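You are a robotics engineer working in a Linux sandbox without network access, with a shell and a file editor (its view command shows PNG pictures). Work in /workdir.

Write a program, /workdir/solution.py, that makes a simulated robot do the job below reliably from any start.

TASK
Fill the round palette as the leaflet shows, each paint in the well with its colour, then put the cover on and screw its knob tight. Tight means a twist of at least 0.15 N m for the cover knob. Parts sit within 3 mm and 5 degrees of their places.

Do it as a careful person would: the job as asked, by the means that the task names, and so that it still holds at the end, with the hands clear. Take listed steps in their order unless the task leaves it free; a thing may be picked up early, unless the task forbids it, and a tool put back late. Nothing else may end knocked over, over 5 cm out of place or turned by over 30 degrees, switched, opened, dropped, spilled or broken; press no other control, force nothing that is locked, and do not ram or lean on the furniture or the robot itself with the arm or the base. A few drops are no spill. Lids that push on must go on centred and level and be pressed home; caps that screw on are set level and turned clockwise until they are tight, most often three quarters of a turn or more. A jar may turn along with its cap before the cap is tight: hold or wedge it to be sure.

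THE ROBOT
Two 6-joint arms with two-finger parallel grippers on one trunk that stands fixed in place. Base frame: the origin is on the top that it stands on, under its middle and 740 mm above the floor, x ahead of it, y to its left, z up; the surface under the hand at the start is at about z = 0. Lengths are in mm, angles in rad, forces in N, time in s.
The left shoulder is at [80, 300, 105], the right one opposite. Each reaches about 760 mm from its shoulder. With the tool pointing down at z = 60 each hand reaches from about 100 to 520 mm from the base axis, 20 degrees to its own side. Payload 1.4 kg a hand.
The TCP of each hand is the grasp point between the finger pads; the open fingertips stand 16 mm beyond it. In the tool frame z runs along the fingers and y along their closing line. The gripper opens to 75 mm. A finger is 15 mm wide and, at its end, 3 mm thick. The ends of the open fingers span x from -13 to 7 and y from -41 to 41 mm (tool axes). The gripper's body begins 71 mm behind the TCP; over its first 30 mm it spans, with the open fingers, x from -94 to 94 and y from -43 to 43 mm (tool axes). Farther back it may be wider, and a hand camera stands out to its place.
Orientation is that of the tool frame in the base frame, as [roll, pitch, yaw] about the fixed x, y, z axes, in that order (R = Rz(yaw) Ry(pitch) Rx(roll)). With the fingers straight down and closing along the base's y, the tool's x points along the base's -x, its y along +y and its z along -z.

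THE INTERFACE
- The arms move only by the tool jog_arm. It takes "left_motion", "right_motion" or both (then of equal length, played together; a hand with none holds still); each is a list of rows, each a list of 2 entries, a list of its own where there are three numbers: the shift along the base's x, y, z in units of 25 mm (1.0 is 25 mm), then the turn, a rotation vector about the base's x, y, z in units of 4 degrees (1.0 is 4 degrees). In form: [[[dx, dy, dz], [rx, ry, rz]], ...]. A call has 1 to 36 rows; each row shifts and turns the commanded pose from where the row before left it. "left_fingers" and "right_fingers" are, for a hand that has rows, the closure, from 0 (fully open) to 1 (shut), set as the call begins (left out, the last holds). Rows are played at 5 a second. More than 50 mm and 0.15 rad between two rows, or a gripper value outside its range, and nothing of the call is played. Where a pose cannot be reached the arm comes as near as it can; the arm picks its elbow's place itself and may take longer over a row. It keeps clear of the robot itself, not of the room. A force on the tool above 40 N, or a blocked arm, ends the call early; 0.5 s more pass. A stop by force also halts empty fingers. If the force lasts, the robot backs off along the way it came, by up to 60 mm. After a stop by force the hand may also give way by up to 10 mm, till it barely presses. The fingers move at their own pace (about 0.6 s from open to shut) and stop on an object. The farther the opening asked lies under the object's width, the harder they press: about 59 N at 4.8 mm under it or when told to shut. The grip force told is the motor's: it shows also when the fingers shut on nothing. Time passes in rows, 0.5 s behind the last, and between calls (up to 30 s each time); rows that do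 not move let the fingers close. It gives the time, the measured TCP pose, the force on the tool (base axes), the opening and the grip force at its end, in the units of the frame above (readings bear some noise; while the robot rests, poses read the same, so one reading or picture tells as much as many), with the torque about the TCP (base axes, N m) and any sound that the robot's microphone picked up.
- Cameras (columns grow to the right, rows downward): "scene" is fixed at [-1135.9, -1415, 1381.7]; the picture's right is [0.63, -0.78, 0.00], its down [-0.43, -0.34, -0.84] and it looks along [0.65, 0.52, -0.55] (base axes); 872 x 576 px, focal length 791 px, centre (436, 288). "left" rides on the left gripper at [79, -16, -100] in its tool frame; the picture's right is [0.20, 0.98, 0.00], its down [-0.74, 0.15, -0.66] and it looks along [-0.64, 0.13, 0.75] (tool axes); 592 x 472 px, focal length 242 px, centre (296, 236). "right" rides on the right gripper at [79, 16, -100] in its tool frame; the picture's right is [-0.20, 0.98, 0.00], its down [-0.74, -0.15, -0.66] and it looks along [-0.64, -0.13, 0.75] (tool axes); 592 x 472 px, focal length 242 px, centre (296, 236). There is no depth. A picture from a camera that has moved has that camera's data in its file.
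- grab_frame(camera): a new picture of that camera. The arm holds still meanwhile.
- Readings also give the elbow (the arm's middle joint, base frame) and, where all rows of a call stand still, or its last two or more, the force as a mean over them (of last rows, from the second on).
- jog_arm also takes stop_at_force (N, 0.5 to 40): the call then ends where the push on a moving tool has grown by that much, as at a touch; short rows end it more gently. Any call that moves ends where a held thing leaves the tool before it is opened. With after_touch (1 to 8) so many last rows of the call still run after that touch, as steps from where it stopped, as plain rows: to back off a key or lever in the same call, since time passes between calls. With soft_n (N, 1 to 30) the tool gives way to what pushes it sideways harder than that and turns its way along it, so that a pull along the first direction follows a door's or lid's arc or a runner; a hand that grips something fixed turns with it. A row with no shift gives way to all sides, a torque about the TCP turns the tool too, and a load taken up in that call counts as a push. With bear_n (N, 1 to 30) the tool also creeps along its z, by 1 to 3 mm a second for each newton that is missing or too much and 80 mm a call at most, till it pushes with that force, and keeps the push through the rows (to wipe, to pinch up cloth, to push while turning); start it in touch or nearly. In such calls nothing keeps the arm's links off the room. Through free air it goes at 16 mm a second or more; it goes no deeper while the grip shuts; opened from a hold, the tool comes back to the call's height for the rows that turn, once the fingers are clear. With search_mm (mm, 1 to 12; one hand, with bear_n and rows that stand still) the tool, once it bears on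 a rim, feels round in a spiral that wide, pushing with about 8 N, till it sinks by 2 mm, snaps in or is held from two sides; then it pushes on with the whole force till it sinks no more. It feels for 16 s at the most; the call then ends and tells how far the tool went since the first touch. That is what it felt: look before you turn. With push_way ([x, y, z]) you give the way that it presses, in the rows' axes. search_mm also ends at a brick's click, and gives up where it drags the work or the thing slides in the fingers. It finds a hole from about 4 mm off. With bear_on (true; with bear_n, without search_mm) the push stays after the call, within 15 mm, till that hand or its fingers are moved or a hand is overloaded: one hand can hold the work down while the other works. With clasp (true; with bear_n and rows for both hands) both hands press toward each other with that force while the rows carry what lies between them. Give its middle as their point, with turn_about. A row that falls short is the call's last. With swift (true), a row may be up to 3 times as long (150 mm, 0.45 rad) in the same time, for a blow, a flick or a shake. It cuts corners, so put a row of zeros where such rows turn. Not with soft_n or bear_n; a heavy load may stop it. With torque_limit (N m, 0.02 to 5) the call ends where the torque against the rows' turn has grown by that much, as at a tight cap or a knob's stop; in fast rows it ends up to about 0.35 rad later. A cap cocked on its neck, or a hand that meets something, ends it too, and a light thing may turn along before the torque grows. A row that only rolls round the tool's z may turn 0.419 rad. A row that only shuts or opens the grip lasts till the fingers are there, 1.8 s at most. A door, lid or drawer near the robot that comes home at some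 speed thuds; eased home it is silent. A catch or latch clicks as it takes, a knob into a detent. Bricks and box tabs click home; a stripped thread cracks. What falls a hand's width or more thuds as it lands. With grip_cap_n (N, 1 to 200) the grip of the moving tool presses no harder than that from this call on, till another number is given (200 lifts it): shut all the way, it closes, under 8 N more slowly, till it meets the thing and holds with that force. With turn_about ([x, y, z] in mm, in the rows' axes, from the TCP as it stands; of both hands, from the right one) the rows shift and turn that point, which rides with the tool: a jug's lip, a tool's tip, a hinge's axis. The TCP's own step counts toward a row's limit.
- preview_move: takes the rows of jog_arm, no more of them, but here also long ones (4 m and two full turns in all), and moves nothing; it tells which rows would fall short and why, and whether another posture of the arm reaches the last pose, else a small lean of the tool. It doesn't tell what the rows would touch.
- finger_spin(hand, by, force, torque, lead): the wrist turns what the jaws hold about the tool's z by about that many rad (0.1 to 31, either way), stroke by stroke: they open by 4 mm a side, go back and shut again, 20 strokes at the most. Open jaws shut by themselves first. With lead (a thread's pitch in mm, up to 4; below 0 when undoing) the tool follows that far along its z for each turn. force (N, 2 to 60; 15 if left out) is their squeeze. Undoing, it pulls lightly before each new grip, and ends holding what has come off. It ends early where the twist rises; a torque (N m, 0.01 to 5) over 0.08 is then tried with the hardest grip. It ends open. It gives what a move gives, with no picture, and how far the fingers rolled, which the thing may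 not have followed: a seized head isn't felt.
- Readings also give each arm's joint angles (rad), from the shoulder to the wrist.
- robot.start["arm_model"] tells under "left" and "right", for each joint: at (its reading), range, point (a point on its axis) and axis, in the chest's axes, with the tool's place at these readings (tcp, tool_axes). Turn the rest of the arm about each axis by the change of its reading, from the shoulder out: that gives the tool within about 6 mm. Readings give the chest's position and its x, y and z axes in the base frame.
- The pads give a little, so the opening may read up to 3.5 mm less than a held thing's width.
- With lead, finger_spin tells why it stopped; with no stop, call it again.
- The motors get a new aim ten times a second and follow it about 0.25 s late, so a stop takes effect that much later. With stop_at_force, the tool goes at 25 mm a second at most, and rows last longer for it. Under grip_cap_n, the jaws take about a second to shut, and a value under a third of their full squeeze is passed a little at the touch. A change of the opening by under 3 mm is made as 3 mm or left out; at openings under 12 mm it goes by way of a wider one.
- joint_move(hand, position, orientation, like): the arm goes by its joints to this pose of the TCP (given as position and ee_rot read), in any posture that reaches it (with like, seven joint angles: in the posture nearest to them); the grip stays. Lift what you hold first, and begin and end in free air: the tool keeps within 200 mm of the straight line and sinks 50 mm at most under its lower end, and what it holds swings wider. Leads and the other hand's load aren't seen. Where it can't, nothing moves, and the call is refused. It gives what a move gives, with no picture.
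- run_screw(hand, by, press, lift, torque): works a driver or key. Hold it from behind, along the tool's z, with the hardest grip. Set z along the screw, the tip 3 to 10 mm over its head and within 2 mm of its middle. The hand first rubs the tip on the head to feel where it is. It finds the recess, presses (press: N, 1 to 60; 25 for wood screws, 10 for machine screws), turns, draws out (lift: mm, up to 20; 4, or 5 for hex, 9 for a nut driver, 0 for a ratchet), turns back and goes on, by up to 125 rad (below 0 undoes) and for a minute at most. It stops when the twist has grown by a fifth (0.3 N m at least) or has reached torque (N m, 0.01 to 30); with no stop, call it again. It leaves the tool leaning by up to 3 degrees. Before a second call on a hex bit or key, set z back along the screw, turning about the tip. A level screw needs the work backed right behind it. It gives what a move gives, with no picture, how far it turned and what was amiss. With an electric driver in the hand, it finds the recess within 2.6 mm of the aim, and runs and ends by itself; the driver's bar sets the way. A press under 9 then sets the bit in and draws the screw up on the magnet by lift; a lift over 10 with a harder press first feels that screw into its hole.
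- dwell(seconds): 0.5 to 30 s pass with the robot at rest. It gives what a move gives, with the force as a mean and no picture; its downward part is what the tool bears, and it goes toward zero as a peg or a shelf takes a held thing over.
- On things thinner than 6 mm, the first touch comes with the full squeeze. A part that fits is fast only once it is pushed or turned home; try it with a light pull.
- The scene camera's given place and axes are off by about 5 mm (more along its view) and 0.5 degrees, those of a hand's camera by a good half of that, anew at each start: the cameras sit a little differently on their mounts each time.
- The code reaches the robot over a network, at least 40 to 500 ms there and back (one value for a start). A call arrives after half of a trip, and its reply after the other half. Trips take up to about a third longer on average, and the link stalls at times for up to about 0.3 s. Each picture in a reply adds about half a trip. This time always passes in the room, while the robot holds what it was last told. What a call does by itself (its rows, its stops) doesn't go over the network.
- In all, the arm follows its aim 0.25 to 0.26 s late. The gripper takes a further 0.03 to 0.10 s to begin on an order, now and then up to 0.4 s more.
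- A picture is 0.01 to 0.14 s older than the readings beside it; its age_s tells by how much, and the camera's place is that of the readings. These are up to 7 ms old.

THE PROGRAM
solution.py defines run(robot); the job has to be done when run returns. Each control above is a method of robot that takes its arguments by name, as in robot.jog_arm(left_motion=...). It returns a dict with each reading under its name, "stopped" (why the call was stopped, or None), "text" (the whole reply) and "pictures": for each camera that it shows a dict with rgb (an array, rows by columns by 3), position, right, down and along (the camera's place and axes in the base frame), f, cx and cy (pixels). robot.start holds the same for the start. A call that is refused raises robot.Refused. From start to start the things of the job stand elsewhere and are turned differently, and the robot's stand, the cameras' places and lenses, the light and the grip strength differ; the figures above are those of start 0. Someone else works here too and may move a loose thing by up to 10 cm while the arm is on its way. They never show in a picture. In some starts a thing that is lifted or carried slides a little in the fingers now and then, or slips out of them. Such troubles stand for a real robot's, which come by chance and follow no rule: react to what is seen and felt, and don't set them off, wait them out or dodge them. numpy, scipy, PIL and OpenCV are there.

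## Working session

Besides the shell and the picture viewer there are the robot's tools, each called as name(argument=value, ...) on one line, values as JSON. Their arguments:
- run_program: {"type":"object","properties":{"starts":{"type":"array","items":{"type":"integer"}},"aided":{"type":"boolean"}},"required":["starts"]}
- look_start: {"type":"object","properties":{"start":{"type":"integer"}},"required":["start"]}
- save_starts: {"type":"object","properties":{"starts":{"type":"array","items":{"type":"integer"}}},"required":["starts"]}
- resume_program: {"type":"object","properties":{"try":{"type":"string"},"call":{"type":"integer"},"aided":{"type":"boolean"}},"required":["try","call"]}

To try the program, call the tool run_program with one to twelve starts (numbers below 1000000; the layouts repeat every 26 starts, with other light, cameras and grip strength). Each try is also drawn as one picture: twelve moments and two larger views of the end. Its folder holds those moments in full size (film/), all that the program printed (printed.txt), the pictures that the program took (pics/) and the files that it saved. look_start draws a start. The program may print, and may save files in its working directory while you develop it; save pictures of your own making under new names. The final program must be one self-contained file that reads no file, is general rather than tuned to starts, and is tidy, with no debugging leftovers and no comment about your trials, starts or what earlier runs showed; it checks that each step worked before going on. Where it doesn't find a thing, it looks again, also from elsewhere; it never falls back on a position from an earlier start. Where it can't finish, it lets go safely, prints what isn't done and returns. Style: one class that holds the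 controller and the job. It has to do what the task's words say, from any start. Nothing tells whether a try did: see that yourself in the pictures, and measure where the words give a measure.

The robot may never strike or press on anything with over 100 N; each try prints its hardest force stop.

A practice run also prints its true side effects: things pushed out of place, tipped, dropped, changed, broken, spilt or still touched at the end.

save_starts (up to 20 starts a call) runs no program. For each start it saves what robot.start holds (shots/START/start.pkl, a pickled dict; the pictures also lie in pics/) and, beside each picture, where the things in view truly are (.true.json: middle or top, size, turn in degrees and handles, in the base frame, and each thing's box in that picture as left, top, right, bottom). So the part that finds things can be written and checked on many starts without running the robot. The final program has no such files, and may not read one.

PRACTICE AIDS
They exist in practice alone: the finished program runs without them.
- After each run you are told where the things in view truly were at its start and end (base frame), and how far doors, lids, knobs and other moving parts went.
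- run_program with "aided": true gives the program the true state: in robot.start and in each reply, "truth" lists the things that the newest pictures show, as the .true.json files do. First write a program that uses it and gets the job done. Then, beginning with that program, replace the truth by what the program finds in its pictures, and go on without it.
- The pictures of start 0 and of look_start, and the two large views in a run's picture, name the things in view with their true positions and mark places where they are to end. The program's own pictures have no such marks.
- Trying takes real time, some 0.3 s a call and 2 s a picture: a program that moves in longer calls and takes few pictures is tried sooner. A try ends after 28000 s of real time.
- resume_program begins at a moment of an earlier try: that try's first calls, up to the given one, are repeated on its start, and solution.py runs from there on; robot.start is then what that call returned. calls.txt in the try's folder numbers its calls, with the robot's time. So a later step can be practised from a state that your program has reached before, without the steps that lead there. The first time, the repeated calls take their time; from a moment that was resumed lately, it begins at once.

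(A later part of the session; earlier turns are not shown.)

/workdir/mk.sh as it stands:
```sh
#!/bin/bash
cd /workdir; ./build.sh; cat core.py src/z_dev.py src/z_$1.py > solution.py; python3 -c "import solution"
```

run_program(starts=[119,120,121,122,123,124,125,126,127,128,129,130], aided=false)

```text
start 119: the program ran to its end; ended at 1019 s after 484 calls; force stops 0; side effects: none; picture: runs/049_start119/film.png
truly, at the start (base frame, mm): round palette middle [364.0, -205.0, 35.0], turned -97.0 degrees; blue paint pan middle [313.0, -23.0, 10.0], turned -10.0 degrees; red paint pan middle [385.0, -15.0, 10.0], turned 1.0 degrees; green paint pan middle [460.0, -25.0, 10.0], turned 8.0 degrees; yellow paint pan middle [243.0, 18.0, 10.0], turned 15.0 degrees; purple paint pan middle [385.0, 77.0, 10.0], turned 6.0 degrees; orange paint pan middle [473.0, 80.0, 10.0], turned -4.0 degrees; teal paint pan middle [279.0, 119.0, 10.0], turned -18.0 degrees; pink paint pan middle [408.0, 182.0, 10.0], turned -1.0 degrees; grey paint pot middle [137.0, -238.0, 10.0], turned -122.0 degrees; black paint pot middle [251.0, -380.0, 10.0], turned -66.0 degrees; brown paint pot middle [154.0, -356.0, 10.0], turned -116.0 degrees; palette cover middle [479.0, -460.0, 18.0], turned -92.0 degrees; cover knob middle [509.0, 177.0, 9.0], turned -118.0 degrees; palette leaflet middle [627.0, -110.0, 133.0], turned -89.0 degrees; saucer middle [57.0, -535.0, 14.0], turned -90.0 degrees
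truly, at the end (base frame, mm): round palette middle [364.0, -205.0, 35.0], turned -97.0 degrees; blue paint pan middle [319.0, -147.0, 22.0], turned 127.0 degrees; red paint pan middle [355.0, -278.0, 22.0], turned -97.0 degrees; green paint pan middle [422.0, -159.0, 22.0], turned 38.0 degrees; yellow paint pan middle [437.0, -214.0, 22.0], turned -7.0 degrees; purple paint pan middle [291.0, -196.0, 22.0], turned 173.0 degrees; orange paint pan middle [409.0, -263.0, 22.0], turned -52.0 degrees; teal paint pan middle [373.0, -132.0, 22.0], turned 83.0 degrees; pink paint pan middle [306.0, -250.0, 22.0], turned -142.0 degrees; grey paint pot middle [376.0, -230.0, 22.0], turned -159.0 degrees; black paint pot middle [381.0, -182.0, 22.0], turned 4.0 degrees; brown paint pot middle [336.0, -201.0, 22.0], turned -81.0 degrees; palette cover middle [364.0, -206.0, 39.0], turned -108.0 degrees; cover knob middle [364.0, -205.0, 66.0], turned 72.0 degrees; saucer middle [57.0, -535.0, 14.0], turned -90.0 degrees; unfinished study middle [82.0, -680.0, 33.0], turned -90.0 degrees
The palette is filled, its cover is on and the knob is tight.

start 120: the program ran to its end; ended at 917 s after 465 calls; force stops 0; side effects: none; picture: runs/049_start120/film.png
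truly, at the start (base frame, mm): round palette middle [350.0, -210.0, 35.0], turned -83.0 degrees; blue paint pan middle [258.0, -29.0, 10.0], turned -3.0 degrees; red paint pan middle [318.0, -25.0, 10.0], turned 6.0 degrees; green paint pan middle [430.0, -27.0, 10.0], turned 11.0 degrees; yellow paint pan middle [273.0, 75.0, 10.0], turned 50.0 degrees; purple paint pan middle [355.0, 75.0, 10.0], turned 5.0 degrees; orange paint pan middle [476.0, 91.0, 10.0], turned -3.0 degrees; teal paint pan middle [269.0, 187.0, 10.0], turned 14.0 degrees; pink paint pan middle [382.0, 216.0, 10.0], turned -5.0 degrees; grey paint pot middle [229.0, -376.0, 10.0], turned -126.0 degrees; black paint pot middle [154.0, -331.0, 10.0], turned -60.0 degrees; brown paint pot middle [188.0, -442.0, 10.0], turned -91.0 degrees; palette cover middle [453.0, -500.0, 18.0], turned -94.0 degrees; cover knob middle [539.0, 161.0, 9.0], turned -92.0 degrees; unfinished study middle [82.0, -680.0, 33.0], turned -90.0 degrees; saucer middle [57.0, -535.0, 14.0], turned -90.0 degrees
truly, at the end (base frame, mm): round palette middle [349.0, -209.0, 35.0], turned -83.0 degrees; blue paint pan middle [291.0, -164.0, 22.0], turned 142.0 degrees; red paint pan middle [358.0, -282.0, 22.0], turned -83.0 degrees; green paint pan middle [395.0, -152.0, 22.0], turned 52.0 degrees; yellow paint pan middle [423.0, -200.0, 22.0], turned 7.0 degrees; purple paint pan middle [277.0, -218.0, 22.0], turned -173.0 degrees; orange paint pan middle [408.0, -255.0, 22.0], turned -38.0 degrees; teal paint pan middle [340.0, -136.0, 22.0], turned 97.0 degrees; pink paint pan middle [304.0, -267.0, 22.0], turned -128.0 degrees; grey paint pot middle [367.0, -232.0, 22.0], turned -148.0 degrees; black paint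 pot middle [361.0, -184.0, 22.0], turned 68.0 degrees; brown paint pot middle [321.0, -212.0, 22.0], turned -39.0 degrees; palette cover middle [349.0, -210.0, 39.0], turned -7.0 degrees; cover knob middle [349.0, -209.0, 66.0], turned 68.0 degrees; saucer middle [57.0, -535.0, 14.0], turned -90.0 degrees; unfinished study middle [82.0, -680.0, 33.0], turned -90.0 degrees
The palette is filled, its cover is on and the knob is tight.

start 121: the program ran to its end; ended at 983 s after 516 calls; force stops 0; side effects: none; picture: runs/049_start121/film.png
truly, at the start (base frame, mm): round palette middle [296.0, -154.0, 35.0], turned -100.0 degrees; blue paint pan middle [181.0, 41.0, 10.0], turned 10.0 degrees; red paint pan middle [307.0, 35.0, 10.0], turned 4.0 degrees; green paint pan middle [401.0, 34.0, 10.0], turned 14.0 degrees; yellow paint pan middle [247.0, 127.0, 10.0], turned 11.0 degrees; purple paint pan middle [335.0, 127.0, 10.0], turned 6.0 degrees; orange paint pan middle [398.0, 148.0, 10.0], turned -5.0 degrees; teal paint pan middle [171.0, 242.0, 10.0], turned 15.0 degrees; pink paint pan middle [296.0, 246.0, 10.0], turned -31.0 degrees; grey paint pot middle [135.0, -243.0, 10.0], turned -94.0 degrees; black paint pot middle [162.0, -322.0, 10.0], turned -116.0 degrees; palette cover middle [368.0, -456.0, 18.0], turned -83.0 degrees; cover knob middle [459.0, 206.0, 9.0], turned -89.0 degrees; palette leaflet middle [572.0, -54.0, 133.0], turned -89.0 degrees
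truly, at the end (base frame, mm): round palette middle [296.0, -154.0, 35.0], turned -100.0 degrees; blue paint pan middle [253.0, -94.0, 22.0], turned 125.0 degrees; red paint pan middle [283.0, -227.0, 22.0], turned -100.0 degrees; green paint pan middle [357.0, -112.0, 22.0], turned 35.0 degrees; yellow paint pan middle [369.0, -167.0, 22.0], turned -10.0 degrees; purple paint pan middle [223.0, -142.0, 22.0], turned 170.0 degrees; orange paint pan middle [339.0, -215.0, 22.0], turned -55.0 degrees; teal paint pan middle [309.0, -82.0, 22.0], turned 80.0 degrees; pink paint pan middle [236.0, -197.0, 22.0], turned -145.0 degrees; grey paint pot middle [305.0, -181.0, 22.0], turned -179.0 degrees; black paint pot middle [314.0, -133.0, 22.0], turned -5.0 degrees; brown paint pot middle [268.0, -149.0, 22.0], turned -58.0 degrees; palette cover middle [296.0, -155.0, 39.0], turned -22.0 degrees; cover knob middle [296.0, -154.0, 66.0], turned 54.0 degrees; saucer middle [7.0, -485.0, 14.0], turned -90.0 degrees; unfinished study middle [32.0, -630.0, 33.0], turned -90.0 degrees
The palette is filled, its cover is on and the knob is tight.

start 122: the program ran to its end; ended at 1038 s after 505 calls; force stops 0; side effects: none; picture: runs/049_start122/film.png
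truly, at the start (base frame, mm): round palette middle [333.0, -149.0, 35.0], turned -89.0 degrees; blue paint pan middle [258.0, 23.0, 10.0], turned -3.0 degrees; red paint pan middle [343.0, 33.0, 10.0], turned -19.0 degrees; green paint pan middle [476.0, 32.0, 10.0], turned 28.0 degrees; yellow paint pan middle [183.0, 103.0, 10.0], turned 10.0 degrees; purple paint pan middle [264.0, 125.0, 10.0], turned -1.0 degrees; orange paint pan middle [442.0, 148.0, 10.0], turned -5.0 degrees; teal paint pan middle [253.0, 263.0, 10.0], turned -22.0 degrees; pink paint pan middle [332.0, 237.0, 10.0], turned 10.0 degrees; grey paint pot middle [150.0, -214.0, 10.0], turned -107.0 degrees; black paint pot middle [146.0, -375.0, 10.0], turned -70.0 degrees; palette cover middle [348.0, -405.0, 18.0], turned -88.0 degrees; cover knob middle [519.0, 137.0, 9.0], turned -92.0 degrees; palette leaflet middle [593.0, -242.0, 133.0], turned -91.0 degrees
truly, at the end (base frame, mm): round palette middle [333.0, -149.0, 35.0], turned -89.0 degrees; blue paint pan middle [280.0, -98.0, 22.0], turned 135.0 degrees; red paint pan middle [334.0, -223.0, 22.0], turned -89.0 degrees; green paint pan middle [385.0, -97.0, 22.0], turned 46.0 degrees; yellow paint pan middle [406.0, -149.0, 22.0], turned 1.0 degrees; purple paint pan middle [259.0, -151.0, 22.0], turned -180.0 degrees; orange paint pan middle [386.0, -200.0, 22.0], turned -44.0 degrees; teal paint pan middle [331.0, -76.0, 22.0], turned 91.0 degrees; pink paint pan middle [281.0, -202.0, 22.0], turned -134.0 degrees; grey paint pot middle [348.0, -173.0, 22.0], turned 159.0 degrees; black paint pot middle [346.0, -125.0, 22.0], turned -21.0 degrees; brown paint pot middle [304.0, -149.0, 22.0], turned -107.0 degrees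; palette cover middle [332.0, -150.0, 39.0], turned -45.0 degrees; cover knob middle [333.0, -149.0, 66.0], turned 49.0 degrees; saucer middle [7.0, -485.0, 14.0], turned -90.0 degrees; palette leaflet middle [593.0, -242.0, 133.0], turned -91.0 degrees
The palette is filled, its cover is on and the knob is tight.

start 123: the program ran to its end; ended at 1031 s after 473 calls; force stops 0; side effects: none; picture: runs/049_start123/film.png
truly, at the start (base frame, mm): round palette middle [361.0, -212.0, 35.0], turned -92.0 degrees; blue paint pan middle [279.0, -28.0, 10.0], turned -16.0 degrees; red paint pan middle [382.0, -20.0, 10.0], turned 13.0 degrees; green paint pan middle [500.0, -42.0, 10.0], turned 9.0 degrees; yellow paint pan middle [178.0, 26.0, 10.0], turned 16.0 degrees; purple paint pan middle [383.0, 75.0, 10.0], turned 8.0 degrees; orange paint pan middle [450.0, 94.0, 10.0], turned 1.0 degrees; teal paint pan middle [189.0, 156.0, 10.0], turned 9.0 degrees; pink paint pan middle [264.0, 139.0, 10.0], turned 4.0 degrees; grey paint pot middle [222.0, -381.0, 10.0], turned -88.0 degrees; black paint pot middle [210.0, -307.0, 10.0], turned -60.0 degrees; brown paint pot middle [156.0, -478.0, 10.0], turned -89.0 degrees; palette cover middle [410.0, -462.0, 18.0], turned -90.0 degrees; cover knob middle [563.0, 107.0, 9.0], turned -98.0 degrees; palette leaflet middle [639.0, -200.0, 133.0], turned -91.0 degrees; saucer middle [57.0, -535.0, 14.0], turned -90.0 degrees
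truly, at the end (base frame, mm): round palette middle [361.0, -212.0, 35.0], turned -92.0 degrees; blue paint pan middle [310.0, -158.0, 22.0], turned 134.0 degrees; red paint pan middle [359.0, -286.0, 22.0], turned -92.0 degrees; green paint pan middle [415.0, -161.0, 22.0], turned 43.0 degrees; yellow paint pan middle [436.0, -215.0, 22.0], turned -2.0 degrees; purple paint pan middle [288.0, -210.0, 22.0], turned 179.0 degrees; orange paint pan middle [412.0, -266.0, 22.0], turned -47.0 degrees; teal paint pan middle [363.0, -139.0, 22.0], turned 88.0 degrees; pink paint pan middle [308.0, -263.0, 22.0], turned -137.0 degrees; grey paint pot middle [375.0, -237.0, 22.0], turned -119.0 degrees; black paint pot middle [376.0, -188.0, 22.0], turned 29.0 degrees; brown paint pot middle [333.0, -211.0, 22.0], turned -29.0 degrees; palette cover middle [361.0, -213.0, 39.0], turned -49.0 degrees; cover knob middle [361.0, -212.0, 66.0], turned 129.0 degrees; saucer middle [57.0, -535.0, 14.0], turned -90.0 degrees; palette leaflet middle [639.0, -200.0, 133.0], turned -91.0 degrees
The palette is filled, its cover is on and the knob is tight.

start 124: the program ran to its end; ended at 957 s after 496 calls; force stops 0; side effects: none; picture: runs/049_start124/film.png
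truly, at the start (base frame, mm): round palette middle [324.0, -202.0, 35.0], turned -83.0 degrees; blue paint pan middle [278.0, -18.0, 10.0], turned -13.0 degrees; red paint pan middle [370.0, -16.0, 10.0], turned 2.0 degrees; green paint pan middle [480.0, -18.0, 10.0], turned -4.0 degrees; yellow paint pan middle [214.0, 81.0, 10.0], turned 33.0 degrees; purple paint pan middle [390.0, 75.0, 10.0], turned -1.0 degrees; orange paint pan middle [491.0, 87.0, 10.0], turned 14.0 degrees; teal paint pan middle [277.0, 177.0, 10.0], turned 9.0 degrees; pink paint pan middle [375.0, 214.0, 10.0], turned -30.0 degrees; grey paint pot middle [218.0, -373.0, 10.0], turned -76.0 degrees; black paint pot middle [210.0, -421.0, 10.0], turned -99.0 degrees; palette cover middle [404.0, -482.0, 18.0], turned -96.0 degrees; cover knob middle [558.0, 168.0, 9.0], turned -101.0 degrees; palette leaflet middle [644.0, -168.0, 133.0], turned -88.0 degrees; saucer middle [57.0, -535.0, 14.0], turned -90.0 degrees
truly, at the end (base frame, mm): round palette middle [324.0, -202.0, 35.0], turned -83.0 degrees; blue paint pan middle [266.0, -156.0, 22.0], turned 142.0 degrees; red paint pan middle [334.0, -275.0, 22.0], turned -83.0 degrees; green paint pan middle [370.0, -143.0, 22.0], turned 52.0 degrees; yellow paint pan middle [398.0, -193.0, 22.0], turned 7.0 degrees; purple paint pan middle [251.0, -211.0, 22.0], turned -173.0 degrees; orange paint pan middle [382.0, -247.0, 22.0], turned -38.0 degrees; teal paint pan middle [315.0, -128.0, 22.0], turned 97.0 degrees; pink paint pan middle [279.0, -260.0, 22.0], turned -128.0 degrees; grey paint pot middle [342.0, -224.0, 22.0], turned -98.0 degrees; black paint pot middle [336.0, -176.0, 22.0], turned 42.0 degrees; brown paint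 pot middle [297.0, -206.0, 22.0], turned -56.0 degrees; palette cover middle [324.0, -202.0, 39.0], turned -48.0 degrees; cover knob middle [324.0, -202.0, 66.0], turned 153.0 degrees; saucer middle [57.0, -535.0, 14.0], turned -90.0 degrees; unfinished study middle [82.0, -680.0, 33.0], turned -90.0 degrees
Trouble with the green pan: it does not show between the fingers.
Trouble with the purple pan: something is in the hand's way.
Trouble with the purple pan: something is in the hand's way.
Trouble with the purple pan: something is in the hand's way.
Trouble with the purple pan: something is in the hand's way.
Trouble with the purple pan: something is in the hand's way.
The palette is filled, its cover is on and the knob is tight.

start 125: the program ran to its end; ended at 1077 s after 462 calls; force stops 0; side effects: none; picture: runs/049_start125/film.png
truly, at the start (base frame, mm): round palette middle [364.0, -207.0, 35.0], turned -97.0 degrees; blue paint pan middle [291.0, -17.0, 10.0], turned 13.0 degrees; red paint pan middle [400.0, -18.0, 10.0], turned -9.0 degrees; green paint pan middle [481.0, -30.0, 10.0], turned -3.0 degrees; yellow paint pan middle [207.0, 46.0, 10.0], turned 42.0 degrees; purple paint pan middle [401.0, 73.0, 10.0], turned 2.0 degrees; orange paint pan middle [467.0, 82.0, 10.0], turned -13.0 degrees; teal paint pan middle [307.0, 214.0, 10.0], turned -35.0 degrees; pink paint pan middle [314.0, 96.0, 10.0], turned 1.0 degrees; grey paint pot middle [234.0, -377.0, 10.0], turned -78.0 degrees; brown paint pot middle [218.0, -440.0, 10.0], turned -103.0 degrees; palette cover middle [412.0, -515.0, 18.0], turned -79.0 degrees; cover knob middle [470.0, 193.0, 9.0], turned -99.0 degrees; palette leaflet middle [633.0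, -116.0, 133.0], turned -93.0 degrees; saucer middle [57.0, -535.0, 14.0], turned -90.0 degrees
truly, at the end (base frame, mm): round palette middle [364.0, -207.0, 35.0], turned -97.0 degrees; blue paint pan middle [318.0, -150.0, 22.0], turned 128.0 degrees; red paint pan middle [355.0, -280.0, 22.0], turned -97.0 degrees; green paint pan middle [423.0, -162.0, 22.0], turned 38.0 degrees; yellow paint pan middle [438.0, -217.0, 22.0], turned -7.0 degrees; purple paint pan middle [291.0, -198.0, 22.0], turned 173.0 degrees; orange paint pan middle [410.0, -266.0, 22.0], turned -52.0 degrees; teal paint pan middle [373.0, -134.0, 22.0], turned 83.0 degrees; pink paint pan middle [306.0, -253.0, 22.0], turned -142.0 degrees; grey paint pot middle [376.0, -233.0, 22.0], turned -114.0 degrees; black paint pot middle [381.0, -185.0, 22.0], turned 3.0 degrees; brown paint pot middle [336.0, -204.0, 22.0], turned -65.0 degrees; palette cover middle [364.0, -208.0, 39.0], turned -37.0 degrees; cover knob middle [364.0, -207.0, 66.0], turned 156.0 degrees; saucer middle [57.0, -535.0, 14.0], turned -90.0 degrees; unfinished study middle [82.0, -680.0, 33.0], turned -90.0 degrees
The palette is filled, its cover is on and the knob is tight.

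start 126: the program ran to its end; ended at 923 s after 478 calls; force stops 0; side effects: none; picture: runs/049_start126/film.png
truly, at the start (base frame, mm): round palette middle [329.0, -189.0, 35.0], turned -90.0 degrees; blue paint pan middle [243.0, -20.0, 10.0], turned -13.0 degrees; red paint pan middle [402.0, -25.0, 10.0], turned -1.0 degrees; green paint pan middle [486.0, -47.0, 10.0], turned -8.0 degrees; yellow paint pan middle [312.0, 40.0, 10.0], turned 2.0 degrees; purple paint pan middle [385.0, 77.0, 10.0], turned 6.0 degrees; orange paint pan middle [508.0, 95.0, 10.0], turned -20.0 degrees; pink paint pan middle [367.0, 174.0, 10.0], turned 11.0 degrees; grey paint pot middle [257.0, -374.0, 10.0], turned -102.0 degrees; black paint pot middle [194.0, -411.0, 10.0], turned -117.0 degrees; brown paint pot middle [258.0, -507.0, 10.0], turned -82.0 degrees; palette cover middle [402.0, -466.0, 18.0], turned -89.0 degrees; cover knob middle [587.0, 101.0, 9.0], turned -110.0 degrees; palette leaflet middle [638.0, -200.0, 133.0], turned -90.0 degrees; saucer middle [57.0, -535.0, 14.0], turned -90.0 degrees
truly, at the end (base frame, mm): round palette middle [329.0, -189.0, 35.0], turned -90.0 degrees; blue paint pan middle [277.0, -137.0, 22.0], turned 135.0 degrees; red paint pan middle [329.0, -263.0, 22.0], turned -90.0 degrees; green paint pan middle [382.0, -137.0, 22.0], turned 45.0 degrees; yellow paint pan middle [403.0, -190.0, 22.0], turned 0.0 degrees; purple paint pan middle [256.0, -189.0, 22.0], turned 180.0 degrees; orange paint pan middle [382.0, -242.0, 22.0], turned -45.0 degrees; teal paint pan middle [329.0, -116.0, 22.0], turned 90.0 degrees; pink paint pan middle [277.0, -241.0, 22.0], turned -135.0 degrees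; grey paint pot middle [343.0, -213.0, 22.0], turned -149.0 degrees; black paint pot middle [343.0, -165.0, 22.0], turned -16.0 degrees; brown paint pot middle [300.0, -189.0, 22.0], turned -96.0 degrees; palette cover middle [328.0, -190.0, 39.0], turned -41.0 degrees; cover knob middle [329.0, -189.0, 66.0], turned 146.0 degrees; saucer middle [57.0, -535.0, 14.0], turned -90.0 degrees; palette leaflet middle [638.0, -200.0, 133.0], turned -90.0 degrees
Trouble with the knob: stopped in row 17 (left hand): the held thing left the tool; the commanded pose is now the measured one.
The palette is filled, its cover is on and the knob is tight.

start 127: the program ran to its end; ended at 967 s after 483 calls; force stops 0; side effects: none; picture: runs/049_start127/film.png
truly, at the start (base frame, mm): round palette middle [385.0, -196.0, 35.0], turned -87.0 degrees; blue paint pan middle [187.0, -142.0, 10.0], turned -37.0 degrees; red paint pan middle [363.0, -21.0, 10.0], turned 14.0 degrees; green paint pan middle [426.0, -14.0, 10.0], turned -3.0 degrees; yellow paint pan middle [252.0, 7.0, 10.0], turned 39.0 degrees; purple paint pan middle [385.0, 77.0, 10.0], turned 6.0 degrees; orange paint pan middle [490.0, -24.0, 10.0], turned 0.0 degrees; teal paint pan middle [216.0, 180.0, 10.0], turned -45.0 degrees; pink paint pan middle [348.0, 184.0, 10.0], turned -20.0 degrees; grey paint pot middle [223.0, -319.0, 10.0], turned -74.0 degrees; black paint pot middle [151.0, -331.0, 10.0], turned -75.0 degrees; brown paint pot middle [190.0, -470.0, 10.0], turned -122.0 degrees; palette cover middle [405.0, -460.0, 18.0], turned -89.0 degrees; cover knob middle [589.0, 54.0, 9.0], turned -69.0 degrees; palette leaflet middle [638.0, -204.0, 133.0], turned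 -90.0 degrees; saucer middle [57.0, -535.0, 14.0], turned -90.0 degrees
truly, at the end (base frame, mm): round palette middle [385.0, -196.0, 35.0], turned -87.0 degrees; blue paint pan middle [330.0, -146.0, 22.0], turned 138.0 degrees; red paint pan middle [388.0, -269.0, 22.0], turned -87.0 degrees; green paint pan middle [434.0, -141.0, 22.0], turned 48.0 degrees; yellow paint pan middle [459.0, -192.0, 22.0], turned 3.0 degrees; purple paint pan middle [312.0, -199.0, 22.0], turned -177.0 degrees; orange paint pan middle [440.0, -246.0, 22.0], turned -42.0 degrees; teal paint pan middle [380.0, -122.0, 22.0], turned 93.0 degrees; pink paint pan middle [336.0, -250.0, 22.0], turned -132.0 degrees; grey paint pot middle [400.0, -219.0, 22.0], turned -98.0 degrees; black paint pot middle [398.0, -170.0, 22.0], turned 51.0 degrees; brown paint pot middle [356.0, -198.0, 22.0], turned -70.0 degrees; palette cover middle [385.0, -195.0, 39.0], turned -45.0 degrees; cover knob middle [385.0, -196.0, 66.0], turned -137.0 degrees; saucer middle [57.0, -535.0, 14.0], turned -90.0 degrees; palette leaflet middle [638.0, -204.0, 133.0], turned -90.0 degrees
The palette is filled, its cover is on and the knob is tight.

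start 128: the program ran to its end; ended at 1235 s after 657 calls; force stops 1, the hardest at 43 N; side effects: none; picture: runs/049_start128/film.png
truly, at the start (base frame, mm): round palette middle [388.0, -202.0, 35.0], turned -97.0 degrees; blue paint pan middle [227.0, 2.0, 10.0], turned -13.0 degrees; red paint pan middle [307.0, -23.0, 10.0], turned 11.0 degrees; green paint pan middle [504.0, -20.0, 10.0], turned 1.0 degrees; yellow paint pan middle [298.0, 70.0, 10.0], turned 2.0 degrees; purple paint pan middle [383.0, 24.0, 10.0], turned 25.0 degrees; orange paint pan middle [477.0, 82.0, 10.0], turned -29.0 degrees; teal paint pan middle [223.0, 190.0, 10.0], turned 19.0 degrees; pink paint pan middle [396.0, 213.0, 10.0], turned 2.0 degrees; grey paint pot middle [224.0, -338.0, 10.0], turned -60.0 degrees; black paint pot middle [255.0, -411.0, 10.0], turned -73.0 degrees; brown paint pot middle [146.0, -416.0, 10.0], turned -86.0 degrees; palette cover middle [419.0, -462.0, 18.0], turned -89.0 degrees; cover knob middle [532.0, 172.0, 9.0], turned -74.0 degrees; palette leaflet middle [652.0, -233.0, 133.0], turned -90.0 degrees; saucer middle [57.0, -535.0, 14.0], turned -90.0 degrees
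truly, at the end (base frame, mm): round palette middle [388.0, -203.0, 35.0], turned -97.0 degrees; blue paint pan middle [342.0, -145.0, 22.0], turned 128.0 degrees; red paint pan middle [380.0, -276.0, 22.0], turned -97.0 degrees; green paint pan middle [446.0, -157.0, 22.0], turned 38.0 degrees; yellow paint pan middle [462.0, -212.0, 22.0], turned -7.0 degrees; purple paint pan middle [315.0, -194.0, 22.0], turned 174.0 degrees; orange paint pan middle [433.0, -261.0, 22.0], turned -52.0 degrees; teal paint pan middle [396.0, -129.0, 22.0], turned 83.0 degrees; pink paint pan middle [330.0, -248.0, 22.0], turned -142.0 degrees; grey paint pot middle [399.0, -228.0, 22.0], turned -96.0 degrees; black paint pot middle [405.0, -180.0, 22.0], turned 10.0 degrees; brown paint pot middle [360.0, -199.0, 22.0], turned -3.0 degrees; palette cover middle [388.0, -202.0, 39.0], turned -47.0 degrees; cover knob middle [388.0, -203.0, 66.0], turned -110.0 degrees; saucer middle [57.0, -535.0, 14.0], turned -90.0 degrees; palette leaflet middle [652.0, -233.0, 133.0], turned -90.0 degrees
Trouble with the teal pan: stopped in row 6 (right hand): the held thing left the tool; the commanded pose is now the measured one.
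Trouble with the teal pan: the right arm can't reach where it has to.
Trouble with the teal pan: stopped in row 4 (left hand): the force on the tool passed its limit at 43 N (the readings are from after the stop); the commanded pose is now the measured one.
Trouble with the teal pan: stopped in row 3 (left hand): the arm was blocked (upper arm on something outside); the commanded pose is now the measured one.
Trouble with the knob: the right arm fell short.
The palette is filled, its cover is on and the knob is tight.

start 129: the program ran to its end; ended at 969 s after 511 calls; force stops 0; side effects: none; picture: runs/049_start129/film.png
truly, at the start (base frame, mm): round palette middle [380.0, -191.0, 35.0], turned -92.0 degrees; blue paint pan middle [211.0, -33.0, 10.0], turned 17.0 degrees; red paint pan middle [385.0, -15.0, 10.0], turned 1.0 degrees; green paint pan middle [448.0, -20.0, 10.0], turned 7.0 degrees; yellow paint pan middle [299.0, 4.0, 10.0], turned 29.0 degrees; purple paint pan middle [385.0, 77.0, 10.0], turned 6.0 degrees; orange paint pan middle [516.0, 78.0, 10.0], turned -10.0 degrees; teal paint pan middle [163.0, 147.0, 10.0], turned 13.0 degrees; pink paint pan middle [342.0, 182.0, 10.0], turned -6.0 degrees; black paint pot middle [204.0, -338.0, 10.0], turned -73.0 degrees; brown paint pot middle [146.0, -406.0, 10.0], turned -94.0 degrees; palette cover middle [401.0, -444.0, 18.0], turned -87.0 degrees; cover knob middle [483.0, 207.0, 9.0], turned -114.0 degrees; palette leaflet middle [644.0, -194.0, 133.0], turned -92.0 degrees; saucer middle [57.0, -535.0, 14.0], turned -90.0 degrees
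truly, at the end (base frame, mm): round palette middle [380.0, -191.0, 35.0], turned -92.0 degrees; blue paint pan middle [329.0, -137.0, 22.0], turned 133.0 degrees; red paint pan middle [377.0, -265.0, 22.0], turned -92.0 degrees; green paint pan middle [434.0, -141.0, 22.0], turned 43.0 degrees; yellow paint pan middle [454.0, -194.0, 22.0], turned -2.0 degrees; purple paint pan middle [306.0, -188.0, 22.0], turned 178.0 degrees; orange paint pan middle [430.0, -245.0, 22.0], turned -47.0 degrees; teal paint pan middle [382.0, -116.0, 22.0], turned 88.0 degrees; pink paint pan middle [326.0, -241.0, 22.0], turned -137.0 degrees; grey paint pot middle [394.0, -215.0, 22.0], turned -170.0 degrees; black paint pot middle [395.0, -167.0, 22.0], turned 31.0 degrees; brown paint pot middle [352.0, -189.0, 22.0], turned -21.0 degrees; palette cover middle [380.0, -191.0, 39.0], turned -54.0 degrees; cover knob middle [380.0, -191.0, 66.0], turned 130.0 degrees; saucer middle [57.0, -535.0, 14.0], turned -90.0 degrees; palette leaflet middle [644.0, -194.0, 133.0], turned -92.0 degrees
The palette is filled, its cover is on and the knob is tight.

start 130: the program ran to its end; ended at 887 s after 442 calls; force stops 0; side effects: none; picture: runs/049_start130/film.png
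truly, at the start (base frame, mm): round palette middle [337.0, -202.0, 35.0], turned -99.0 degrees; blue paint pan middle [170.0, -81.0, 10.0], turned -1.0 degrees; red paint pan middle [376.0, -13.0, 10.0], turned -1.0 degrees; green paint pan middle [473.0, -15.0, 10.0], turned 12.0 degrees; yellow paint pan middle [216.0, 21.0, 10.0], turned 1.0 degrees; orange paint pan middle [470.0, 85.0, 10.0], turned -5.0 degrees; teal paint pan middle [245.0, 189.0, 10.0], turned -12.0 degrees; pink paint pan middle [353.0, 81.0, 10.0], turned -27.0 degrees; grey paint pot middle [210.0, -369.0, 10.0], turned -91.0 degrees; black paint pot middle [210.0, -429.0, 10.0], turned -61.0 degrees; brown paint pot middle [223.0, -505.0, 10.0], turned -103.0 degrees; palette cover middle [408.0, -466.0, 18.0], turned -92.0 degrees; cover knob middle [462.0, 195.0, 9.0], turned -96.0 degrees; palette leaflet middle [644.0, -154.0, 133.0], turned -92.0 degrees; saucer middle [57.0, -535.0, 14.0], turned -90.0 degrees
truly, at the end (base frame, mm): round palette middle [337.0, -202.0, 35.0], turned -99.0 degrees; blue paint pan middle [294.0, -143.0, 22.0], turned 126.0 degrees; red paint pan middle [326.0, -275.0, 22.0], turned -99.0 degrees; green paint pan middle [397.0, -158.0, 22.0], turned 36.0 degrees; yellow paint pan middle [410.0, -214.0, 22.0], turned -9.0 degrees; purple paint pan middle [264.0, -191.0, 22.0], turned 171.0 degrees; orange paint pan middle [380.0, -262.0, 22.0], turned -54.0 degrees; teal paint pan middle [348.0, -129.0, 22.0], turned 80.0 degrees; pink paint pan middle [277.0, -245.0, 22.0], turned -144.0 degrees; grey paint pot middle [348.0, -229.0, 22.0], turned -114.0 degrees; black paint pot middle [355.0, -180.0, 22.0], turned 36.0 degrees; brown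 paint pot middle [309.0, -197.0, 22.0], turned -52.0 degrees; palette cover middle [337.0, -203.0, 39.0], turned -55.0 degrees; cover knob middle [337.0, -202.0, 66.0], turned 158.0 degrees; saucer middle [57.0, -535.0, 14.0], turned -90.0 degrees; unfinished study middle [82.0, -680.0, 33.0], turned -90.0 degrees
The palette is filled, its cover is on and the knob is tight.
```

```bash
cd /workdir && cat > dev91.py <<'E'
import glob,os,cv2,numpy as np,sys
d='runs/'+sys.argv[1]
t=[l.split() for l in open(d+'/calls.txt').read().split('\n') if l]
fs=[f for f in sorted(glob.glob(d+'/pics/*.png'),key=lambda f:int(os.path.basename(f).split('_')[0])) if not os.path.basename(f).startswith('000_')]
P=dict(zip([int(l[0]) for l in t if l[3]=='grab_frame'],fs))
if len(sys.argv)==2:
    D=[(int(l[0]),l[1]) for l in t if l[3]=='dwell']; print(D); print([(n,os.path.basename(f)[-8]) for n,f in P.items() if any(-12<n-k<25 for k,_ in D)]); print(os.listdir(d+'/film'))
else:
    ims=[]
    for n in map(int,sys.argv[2:]):
        im=cv2.imread(P[n])[::-1,::-1].copy(); im=cv2.resize(np.clip(im*1.3,0,255).astype(np.uint8),None,fx=0.72,fy=0.72); cv2.putText(im,f'{n} {os.path.basename(P[n])}',(5,20),0,0.6,(0,255,0),2); ims.append(im)
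    ims+=[ims[0]*0]*(-len(ims)%4)
    cv2.imwrite('tmp/a.png',np.vstack([np.hstack(ims[i:i+4]) for i in range(0,len(ims),4)]))
E
python3 dev91.py 049_start128; python3 dev91.py 049_start124
```

```text
[(254, '457.4'), (261, '465.7'), (298, '539.0'), (304, '548.8'), (540, '1068.3')]
[(245, 'i'), (247, 'i'), (249, 'i'), (252, 'i'), (258, 'i'), (260, 'i'), (265, 'i'), (267, 'i'), (270, 'i'), (272, 'i'), (274, 'i'), (276, 'i'), (278, 'i'), (280, 'i'), (282, 'i'), (284, 'i'), (288, 'i'), (291, 'l'), (293, 'l'), (295, 'l'), (302, 'l'), (308, 'l'), (311, 'i'), (313, 'i'), (315, 'i'), (317, 'i'), (320, 'i'), (322, 'i'), (327, 'i'), (533, 'i'), (544, 'i'), (546, 'i'), (550, 'i'), (559, 'i')]
['06_426s.png', '08_773s.png', '01_41s.png', '03_136s.png', '00_0s.png', '05_273s.png', '04_194s.png', '11_1235s.png', '10_1068s.png', '02_87s.png', '09_911s.png', '07_595s.png']
[(182, '318.9'), (302, '530.9'), (310, '544.9'), (318, '558.6'), (326, '571.8'), (334, '585.8')]
[(172, 'i'), (174, 'i'), (176, 'i'), (178, 'i'), (181, 'i'), (184, 'i'), (186, 'i'), (191, 'i'), (193, 'i'), (195, 'i'), (198, 'i'), (200, 'i'), (202, 'i'), (206, 'i'), (291, 'i'), (293, 'i'), (296, 'i'), (298, 'i'), (304, 'i'), (306, 'i'), (312, 'i'), (314, 'i'), (320, 'i'), (322, 'i'), (328, 'i'), (330, 'i'), (336, 'i'), (338, 'i'), (343, 'i'), (346, 'i'), (348, 'i'), (351, 'i'), (353, 'i'), (355, 'i')]
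['05_224s.png', '04_156s.png', '02_76s.png', '06_319s.png', '01_34s.png', '00_0s.png', '03_105s.png', '10_847s.png', '09_724s.png', '11_957s.png', '07_446s.png', '08_618s.png']
```

```bash
cd /workdir && python3 dev91.py 049_start128 252 258 284 288 291 295 302 308 && mv tmp/a.png tmp/b.png; python3 dev91.py 049_start124 296 298 304 306 328 330 338 343; awk '$1>=284 && $1<=311 {printf "%s:%s:%s ", $1,$2,substr($4,1,4)}' runs/049_start128/calls.txt; echo;  awk '$1>=291 && $1<=346 {printf "%s:%s:%s ", $1,$2,substr($4,1,4)}' runs/049_start124/calls.txt; sed -n 66,100p src/a_head.py
```

```text
284:508.4:grab 285:510.5:jog_ 286:510.6:grab 287:517.8:jog_ 288:517.9:grab 289:522.8:jog_ 290:524.9:jog_ 291:525.1:grab 292:528.7:jog_ 293:528.8:grab 294:532.2:jog_ 295:532.3:grab 296:536.0:jog_ 297:537.4:jog_ 298:539.0:dwel 299:540.5:jog_ 300:542.7:jog_ 301:544.2:jog_ 302:544.3:grab 303:547.1:jog_ 304:548.8:dwel 305:550.0:jog_ 306:550.9:jog_ 307:552.2:jog_ 308:552.3:grab 309:557.2:jog_ 310:562.5:jog_ 311:562.6:grab 
291:512.3:grab 292:515.9:jog_ 293:515.9:grab 294:517.5:jog_ 295:518.8:jog_ 296:518.9:grab 297:522.0:jog_ 298:522.1:grab 299:524.9:jog_ 300:527.1:jog_ 301:529.3:jog_ 302:530.9:dwel 303:533.1:jog_ 304:533.3:grab 305:535.4:jog_ 306:535.5:grab 307:538.8:jog_ 308:541.1:jog_ 309:543.3:jog_ 310:544.9:dwel 311:547.1:jog_ 312:547.2:grab 313:549.5:jog_ 314:549.6:grab 315:552.4:jog_ 316:554.6:jog_ 317:557.0:jog_ 318:558.6:dwel 319:560.8:jog_ 320:560.9:grab 321:563.0:jog_ 322:563.0:grab 323:565.9:jog_ 324:568.0:jog_ 325:570.2:jog_ 326:571.8:dwel 327:574.0:jog_ 328:574.1:grab 329:577.0:jog_ 330:577.1:grab 331:579.9:jog_ 332:582.1:jog_ 333:584.3:jog_ 334:585.8:dwel 335:588.0:jog_ 336:588.1:grab 337:590.4:jog_ 338:590.5:grab 339:593.3:jog_ 340:594.7:jog_ 341:596.1:jog_ 342:597.4:jog_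 343:597.5:grab 344:600.5:jog_ 345:603.1:jog_ 346:603.2:grab # The arms: joint angles are counted from the posture with the upper arm up and the tool down.
UPPER_ARM, FOREARM, WRIST, SHOULDER = 264.0, np.array([245.0, 0, 60]), 74.0, 20.0
TCP_FROM_WRIST = np.array([44.0, 0, 166.3])
TOOL_DOWN = np.diag([-1.0, 1, -1, 1])
OPEN_WIDTH, TIP_Z = 75.0, 15.0
FRICTION_BAND = np.array([6, 12, 10, 9, 9, 7]) * 1e-3
JOINT_PLAY = np.array([1.4, 0.6, 0.35, 1.2, 0.5, 0.35]) * 1e-3
JOINT_DRIFT = np.array([0.14, 0.22, 0.16, 0.14, 0.28, 0.16]) * DEG
JOINT_LIMITS = np.array([[-2.5, -1.4, -1.4, -3.0, -1.4, -2.0], [2.5, 2.0, 1.44, -0.07, 1.4, 2.0]])
PITCH_STOP = -0.035

# An arm's calibration: the offsets of its joints, their sag, a shift of the whole, its camera's mount.
OFFSETS, SAGS, SHIFT, MOUNT, ARM_STATES = slice(0, 6), slice(6, 10), slice(10, 13), slice(13, 19), 19

# Balls that fill the right hand: place in the tool's frame, and radius.  Those of a finger move
# out with it; the last one stands for the camera's line of sight.
FINGER_BALLS = np.array([[0, 1, -2, 10.5], [-35, 6, -26, 10.5], [-4, 12, -60, 17.5], [-77, 9, -64, 21.5]])
HAND_BALLS = np.array([[-43, 0, -72, 50], [82, 18, -118, 20], [40, 8, -35, 6]])

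# Capsules of the robot's body as the right arm meets it: two ends, and radius.  They are the pole's
# foot, the pole, the feet of both arms, and the other arm at rest.
BODY = np.array([[-4, 0, 0, -4, 0, 31, 55], [38, 0, 0, -167, 0, 500, 25], [60, -370, 46, 60, -230, 46, 41],
                 [60, 370, 46, 60, 230, 46, 41], [80, 300, 105, 57, 300, 370, 60],
                 [260, 330, 150, 300, 335, 330, 90]])

# Places to look from: hand, and the wrist's swing, radius, height, lean and roll.
LOOKOUTS = [
    ("right", 25, 300, 190, 0, 0), ("right", -25, 250, 190, 0, 0), ("right", 35, 250, 190, 0, -50),
    ("right", 35, 160, 190, 0, -100), ("right", -40, 200, 240, 15, -50), ("right", -10, 300, 240, 15, 0),
    ("right", 95, 160, 190, 0, 100), ("right", 5, 300, 240, 15, 100), ("right", -25, 300, 190, 15, 100),
    ("right", -100, 160, 240, 15, -50),
    ("left", 35, 250, 240, 15, 0), ("left", 35, 300, 240, 15, -100), ("left", 20, 300, 190, 0, 100),
    ("left", 50, 250, 190, 15, 100), ("left", 80, 200, 240, 15, 50), ("left", 5, 300, 190, 0, -50),
    ("left", 35, 160, 190, 0, -100)]
REST = (-8, 240, 185, 0, 0)
```

View /workdir/tmp/b.png

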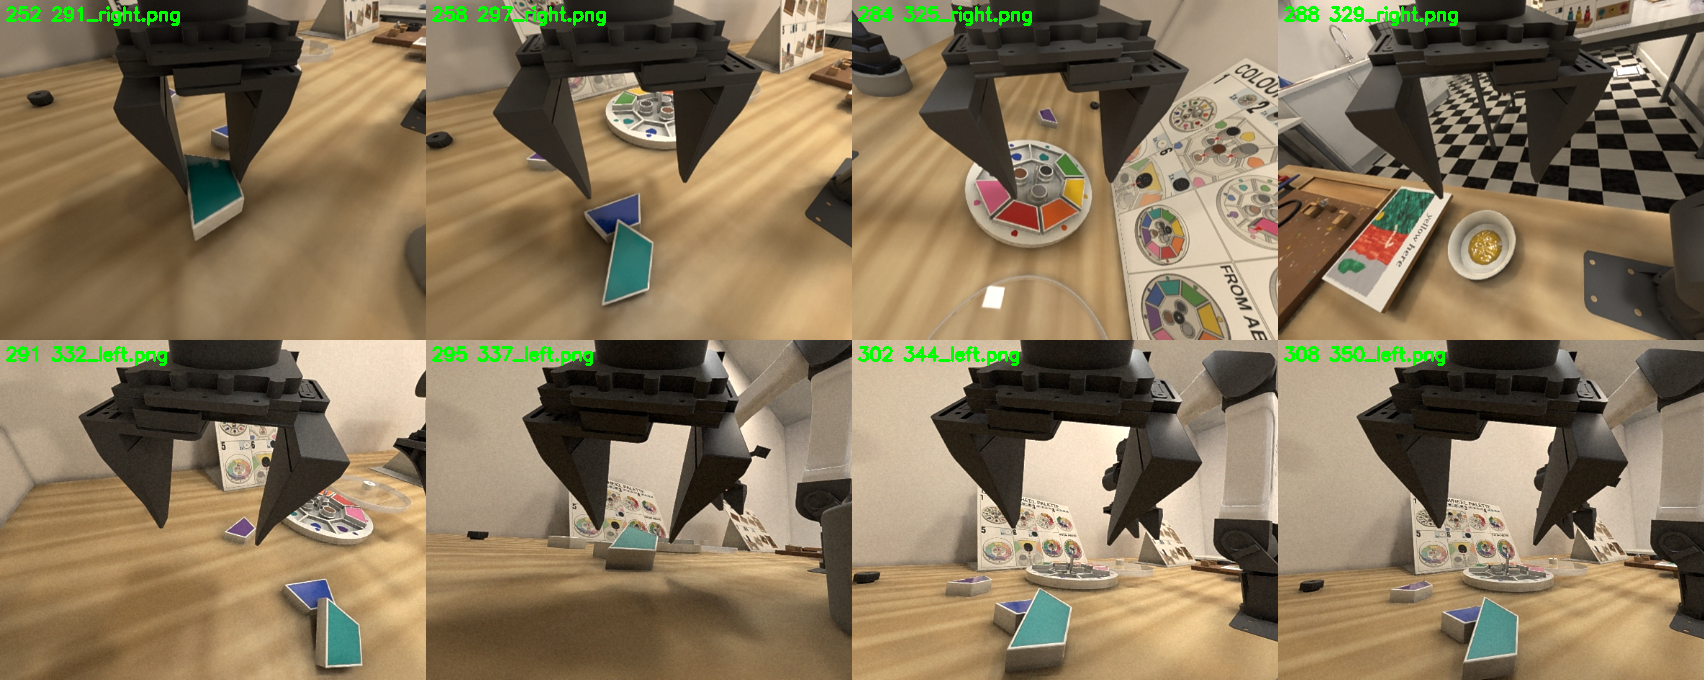

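View /workdir/tmp/a.png

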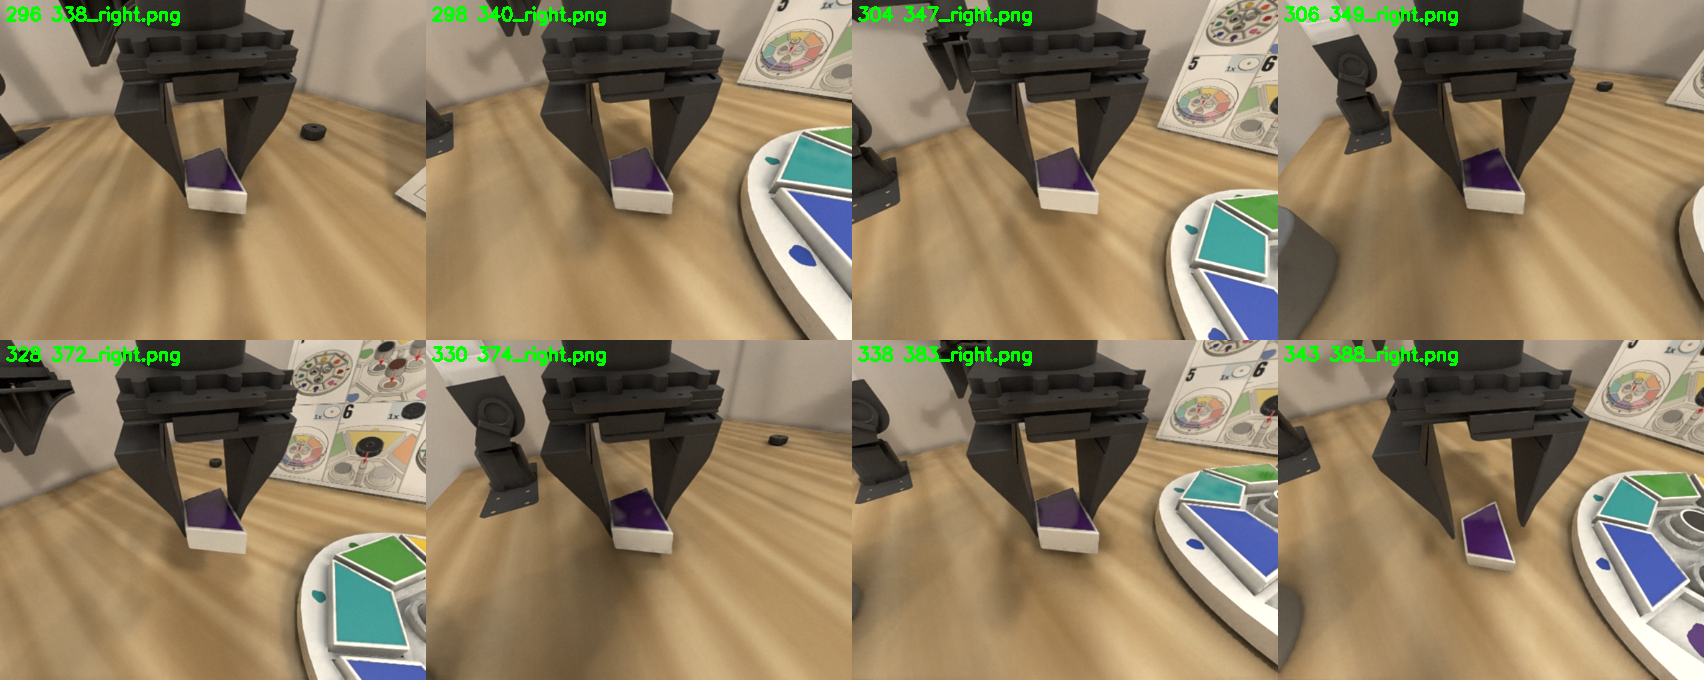

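```bash
cd /workdir && ./mk.sh full && grep -n -A16 '^def resting_hold' src/a_head.py; grep -n -A12 '^def hold_of' src/a_head.py; grep -n -A22 'def joints_for' src/b_model.py
```

```text
326:def resting_hold(name, grip):
327-    """The hold for setting a part down: as it is gripped, unless the fingers would meet the table first.
328-
329-    Then the hand stays upright and the table rights the part."""
330-    hold = inverse(grip)
331-    if carry(hold, gripper_points(opening_for(name, hold)))[:, 2].min() > -4:
332-        return hold
333-    return hold_of(name, yaw_of(hold @ TOOL_DOWN))
334-
335-
336-PAN_SIDES = polygon(trapezoid(0, 0), 40)
337-
338-
339-def gap_to(name, pose, points):
340-    """How far points lie from a thing at pose."""
341-    local = carry(inverse(pose), points)
342-    if name in PANS:
318:def hold_of(name, turn, tilt=0.0, sway=0.0):
319-    """The tool's pose in the frame of a thing that it grips."""
320-    low = (tilt or sway) and name not in ("cover", "palette")
321-    tips = 7.5 if low else TIPS_ABOVE_FOOT[kind_of(name)]
322-    return (upright(0, 0, tips, turn) @ TOOL_DOWN @ frame(turn=(sway, 0, 0)) @ frame(turn=(0, tilt, 0))
323-            @ frame((0, 0, -TIP_Z)))
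324-
325-
326-def resting_hold(name, grip):
327-    """The hold for setting a part down: as it is gripped, unless the fingers would meet the table first.
328-
329-    Then the hand stays upright and the table rights the part."""
330-    hold = inverse(grip)
124:    def joints_for(self, hand, tool, margin=0.0):
125-        """The joint readings at which the tool truly has this pose; None if it is out of reach."""
126-        true, joints = self.solve(hand, tool), self.solve(hand, frame(-self.calibration(hand)[SHIFT]) @ tool)
127-        if true is None or joints is None:
128-            return None
129-        both = np.array([true, joints - self.joint_errors(hand, joints)])
130-        inside = (both > JOINT_LIMITS[0] + margin) & (both < JOINT_LIMITS[1] - margin)
131-        return both[1] if inside.all() else None
132-
133-    def mount_of(self, hand):
134-        return nudged(self.arms[hand].mount, self.calibration(hand)[MOUNT])
135-
136-    def sensitivity(self, hand, joints, point):
137-        """How a thing seen at point turns and shifts with each of the arm's calibration values."""
138-        tool, points, axes = self.chain(hand, joints + self.joint_errors(hand, joints))
139-        camera, point = (tool @ self.arms[hand].mount)[:3, 3], point - self.calibration(hand)[SHIFT]
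140-        by_joint = np.hstack([axes, np.cross(axes, point - points)])
141-        by_sag = (by_joint * self.loads(hand, joints)[:, None])[1:5]
142-        own = tool[:3, :3].T
143-        return np.vstack([by_joint, by_sag, np.eye(6)[3:], np.hstack([own, np.cross(own, point - camera)]),
144-                          np.hstack([0 * own, own])]).T
145-
146-    def init_calibration(self, hand):
```

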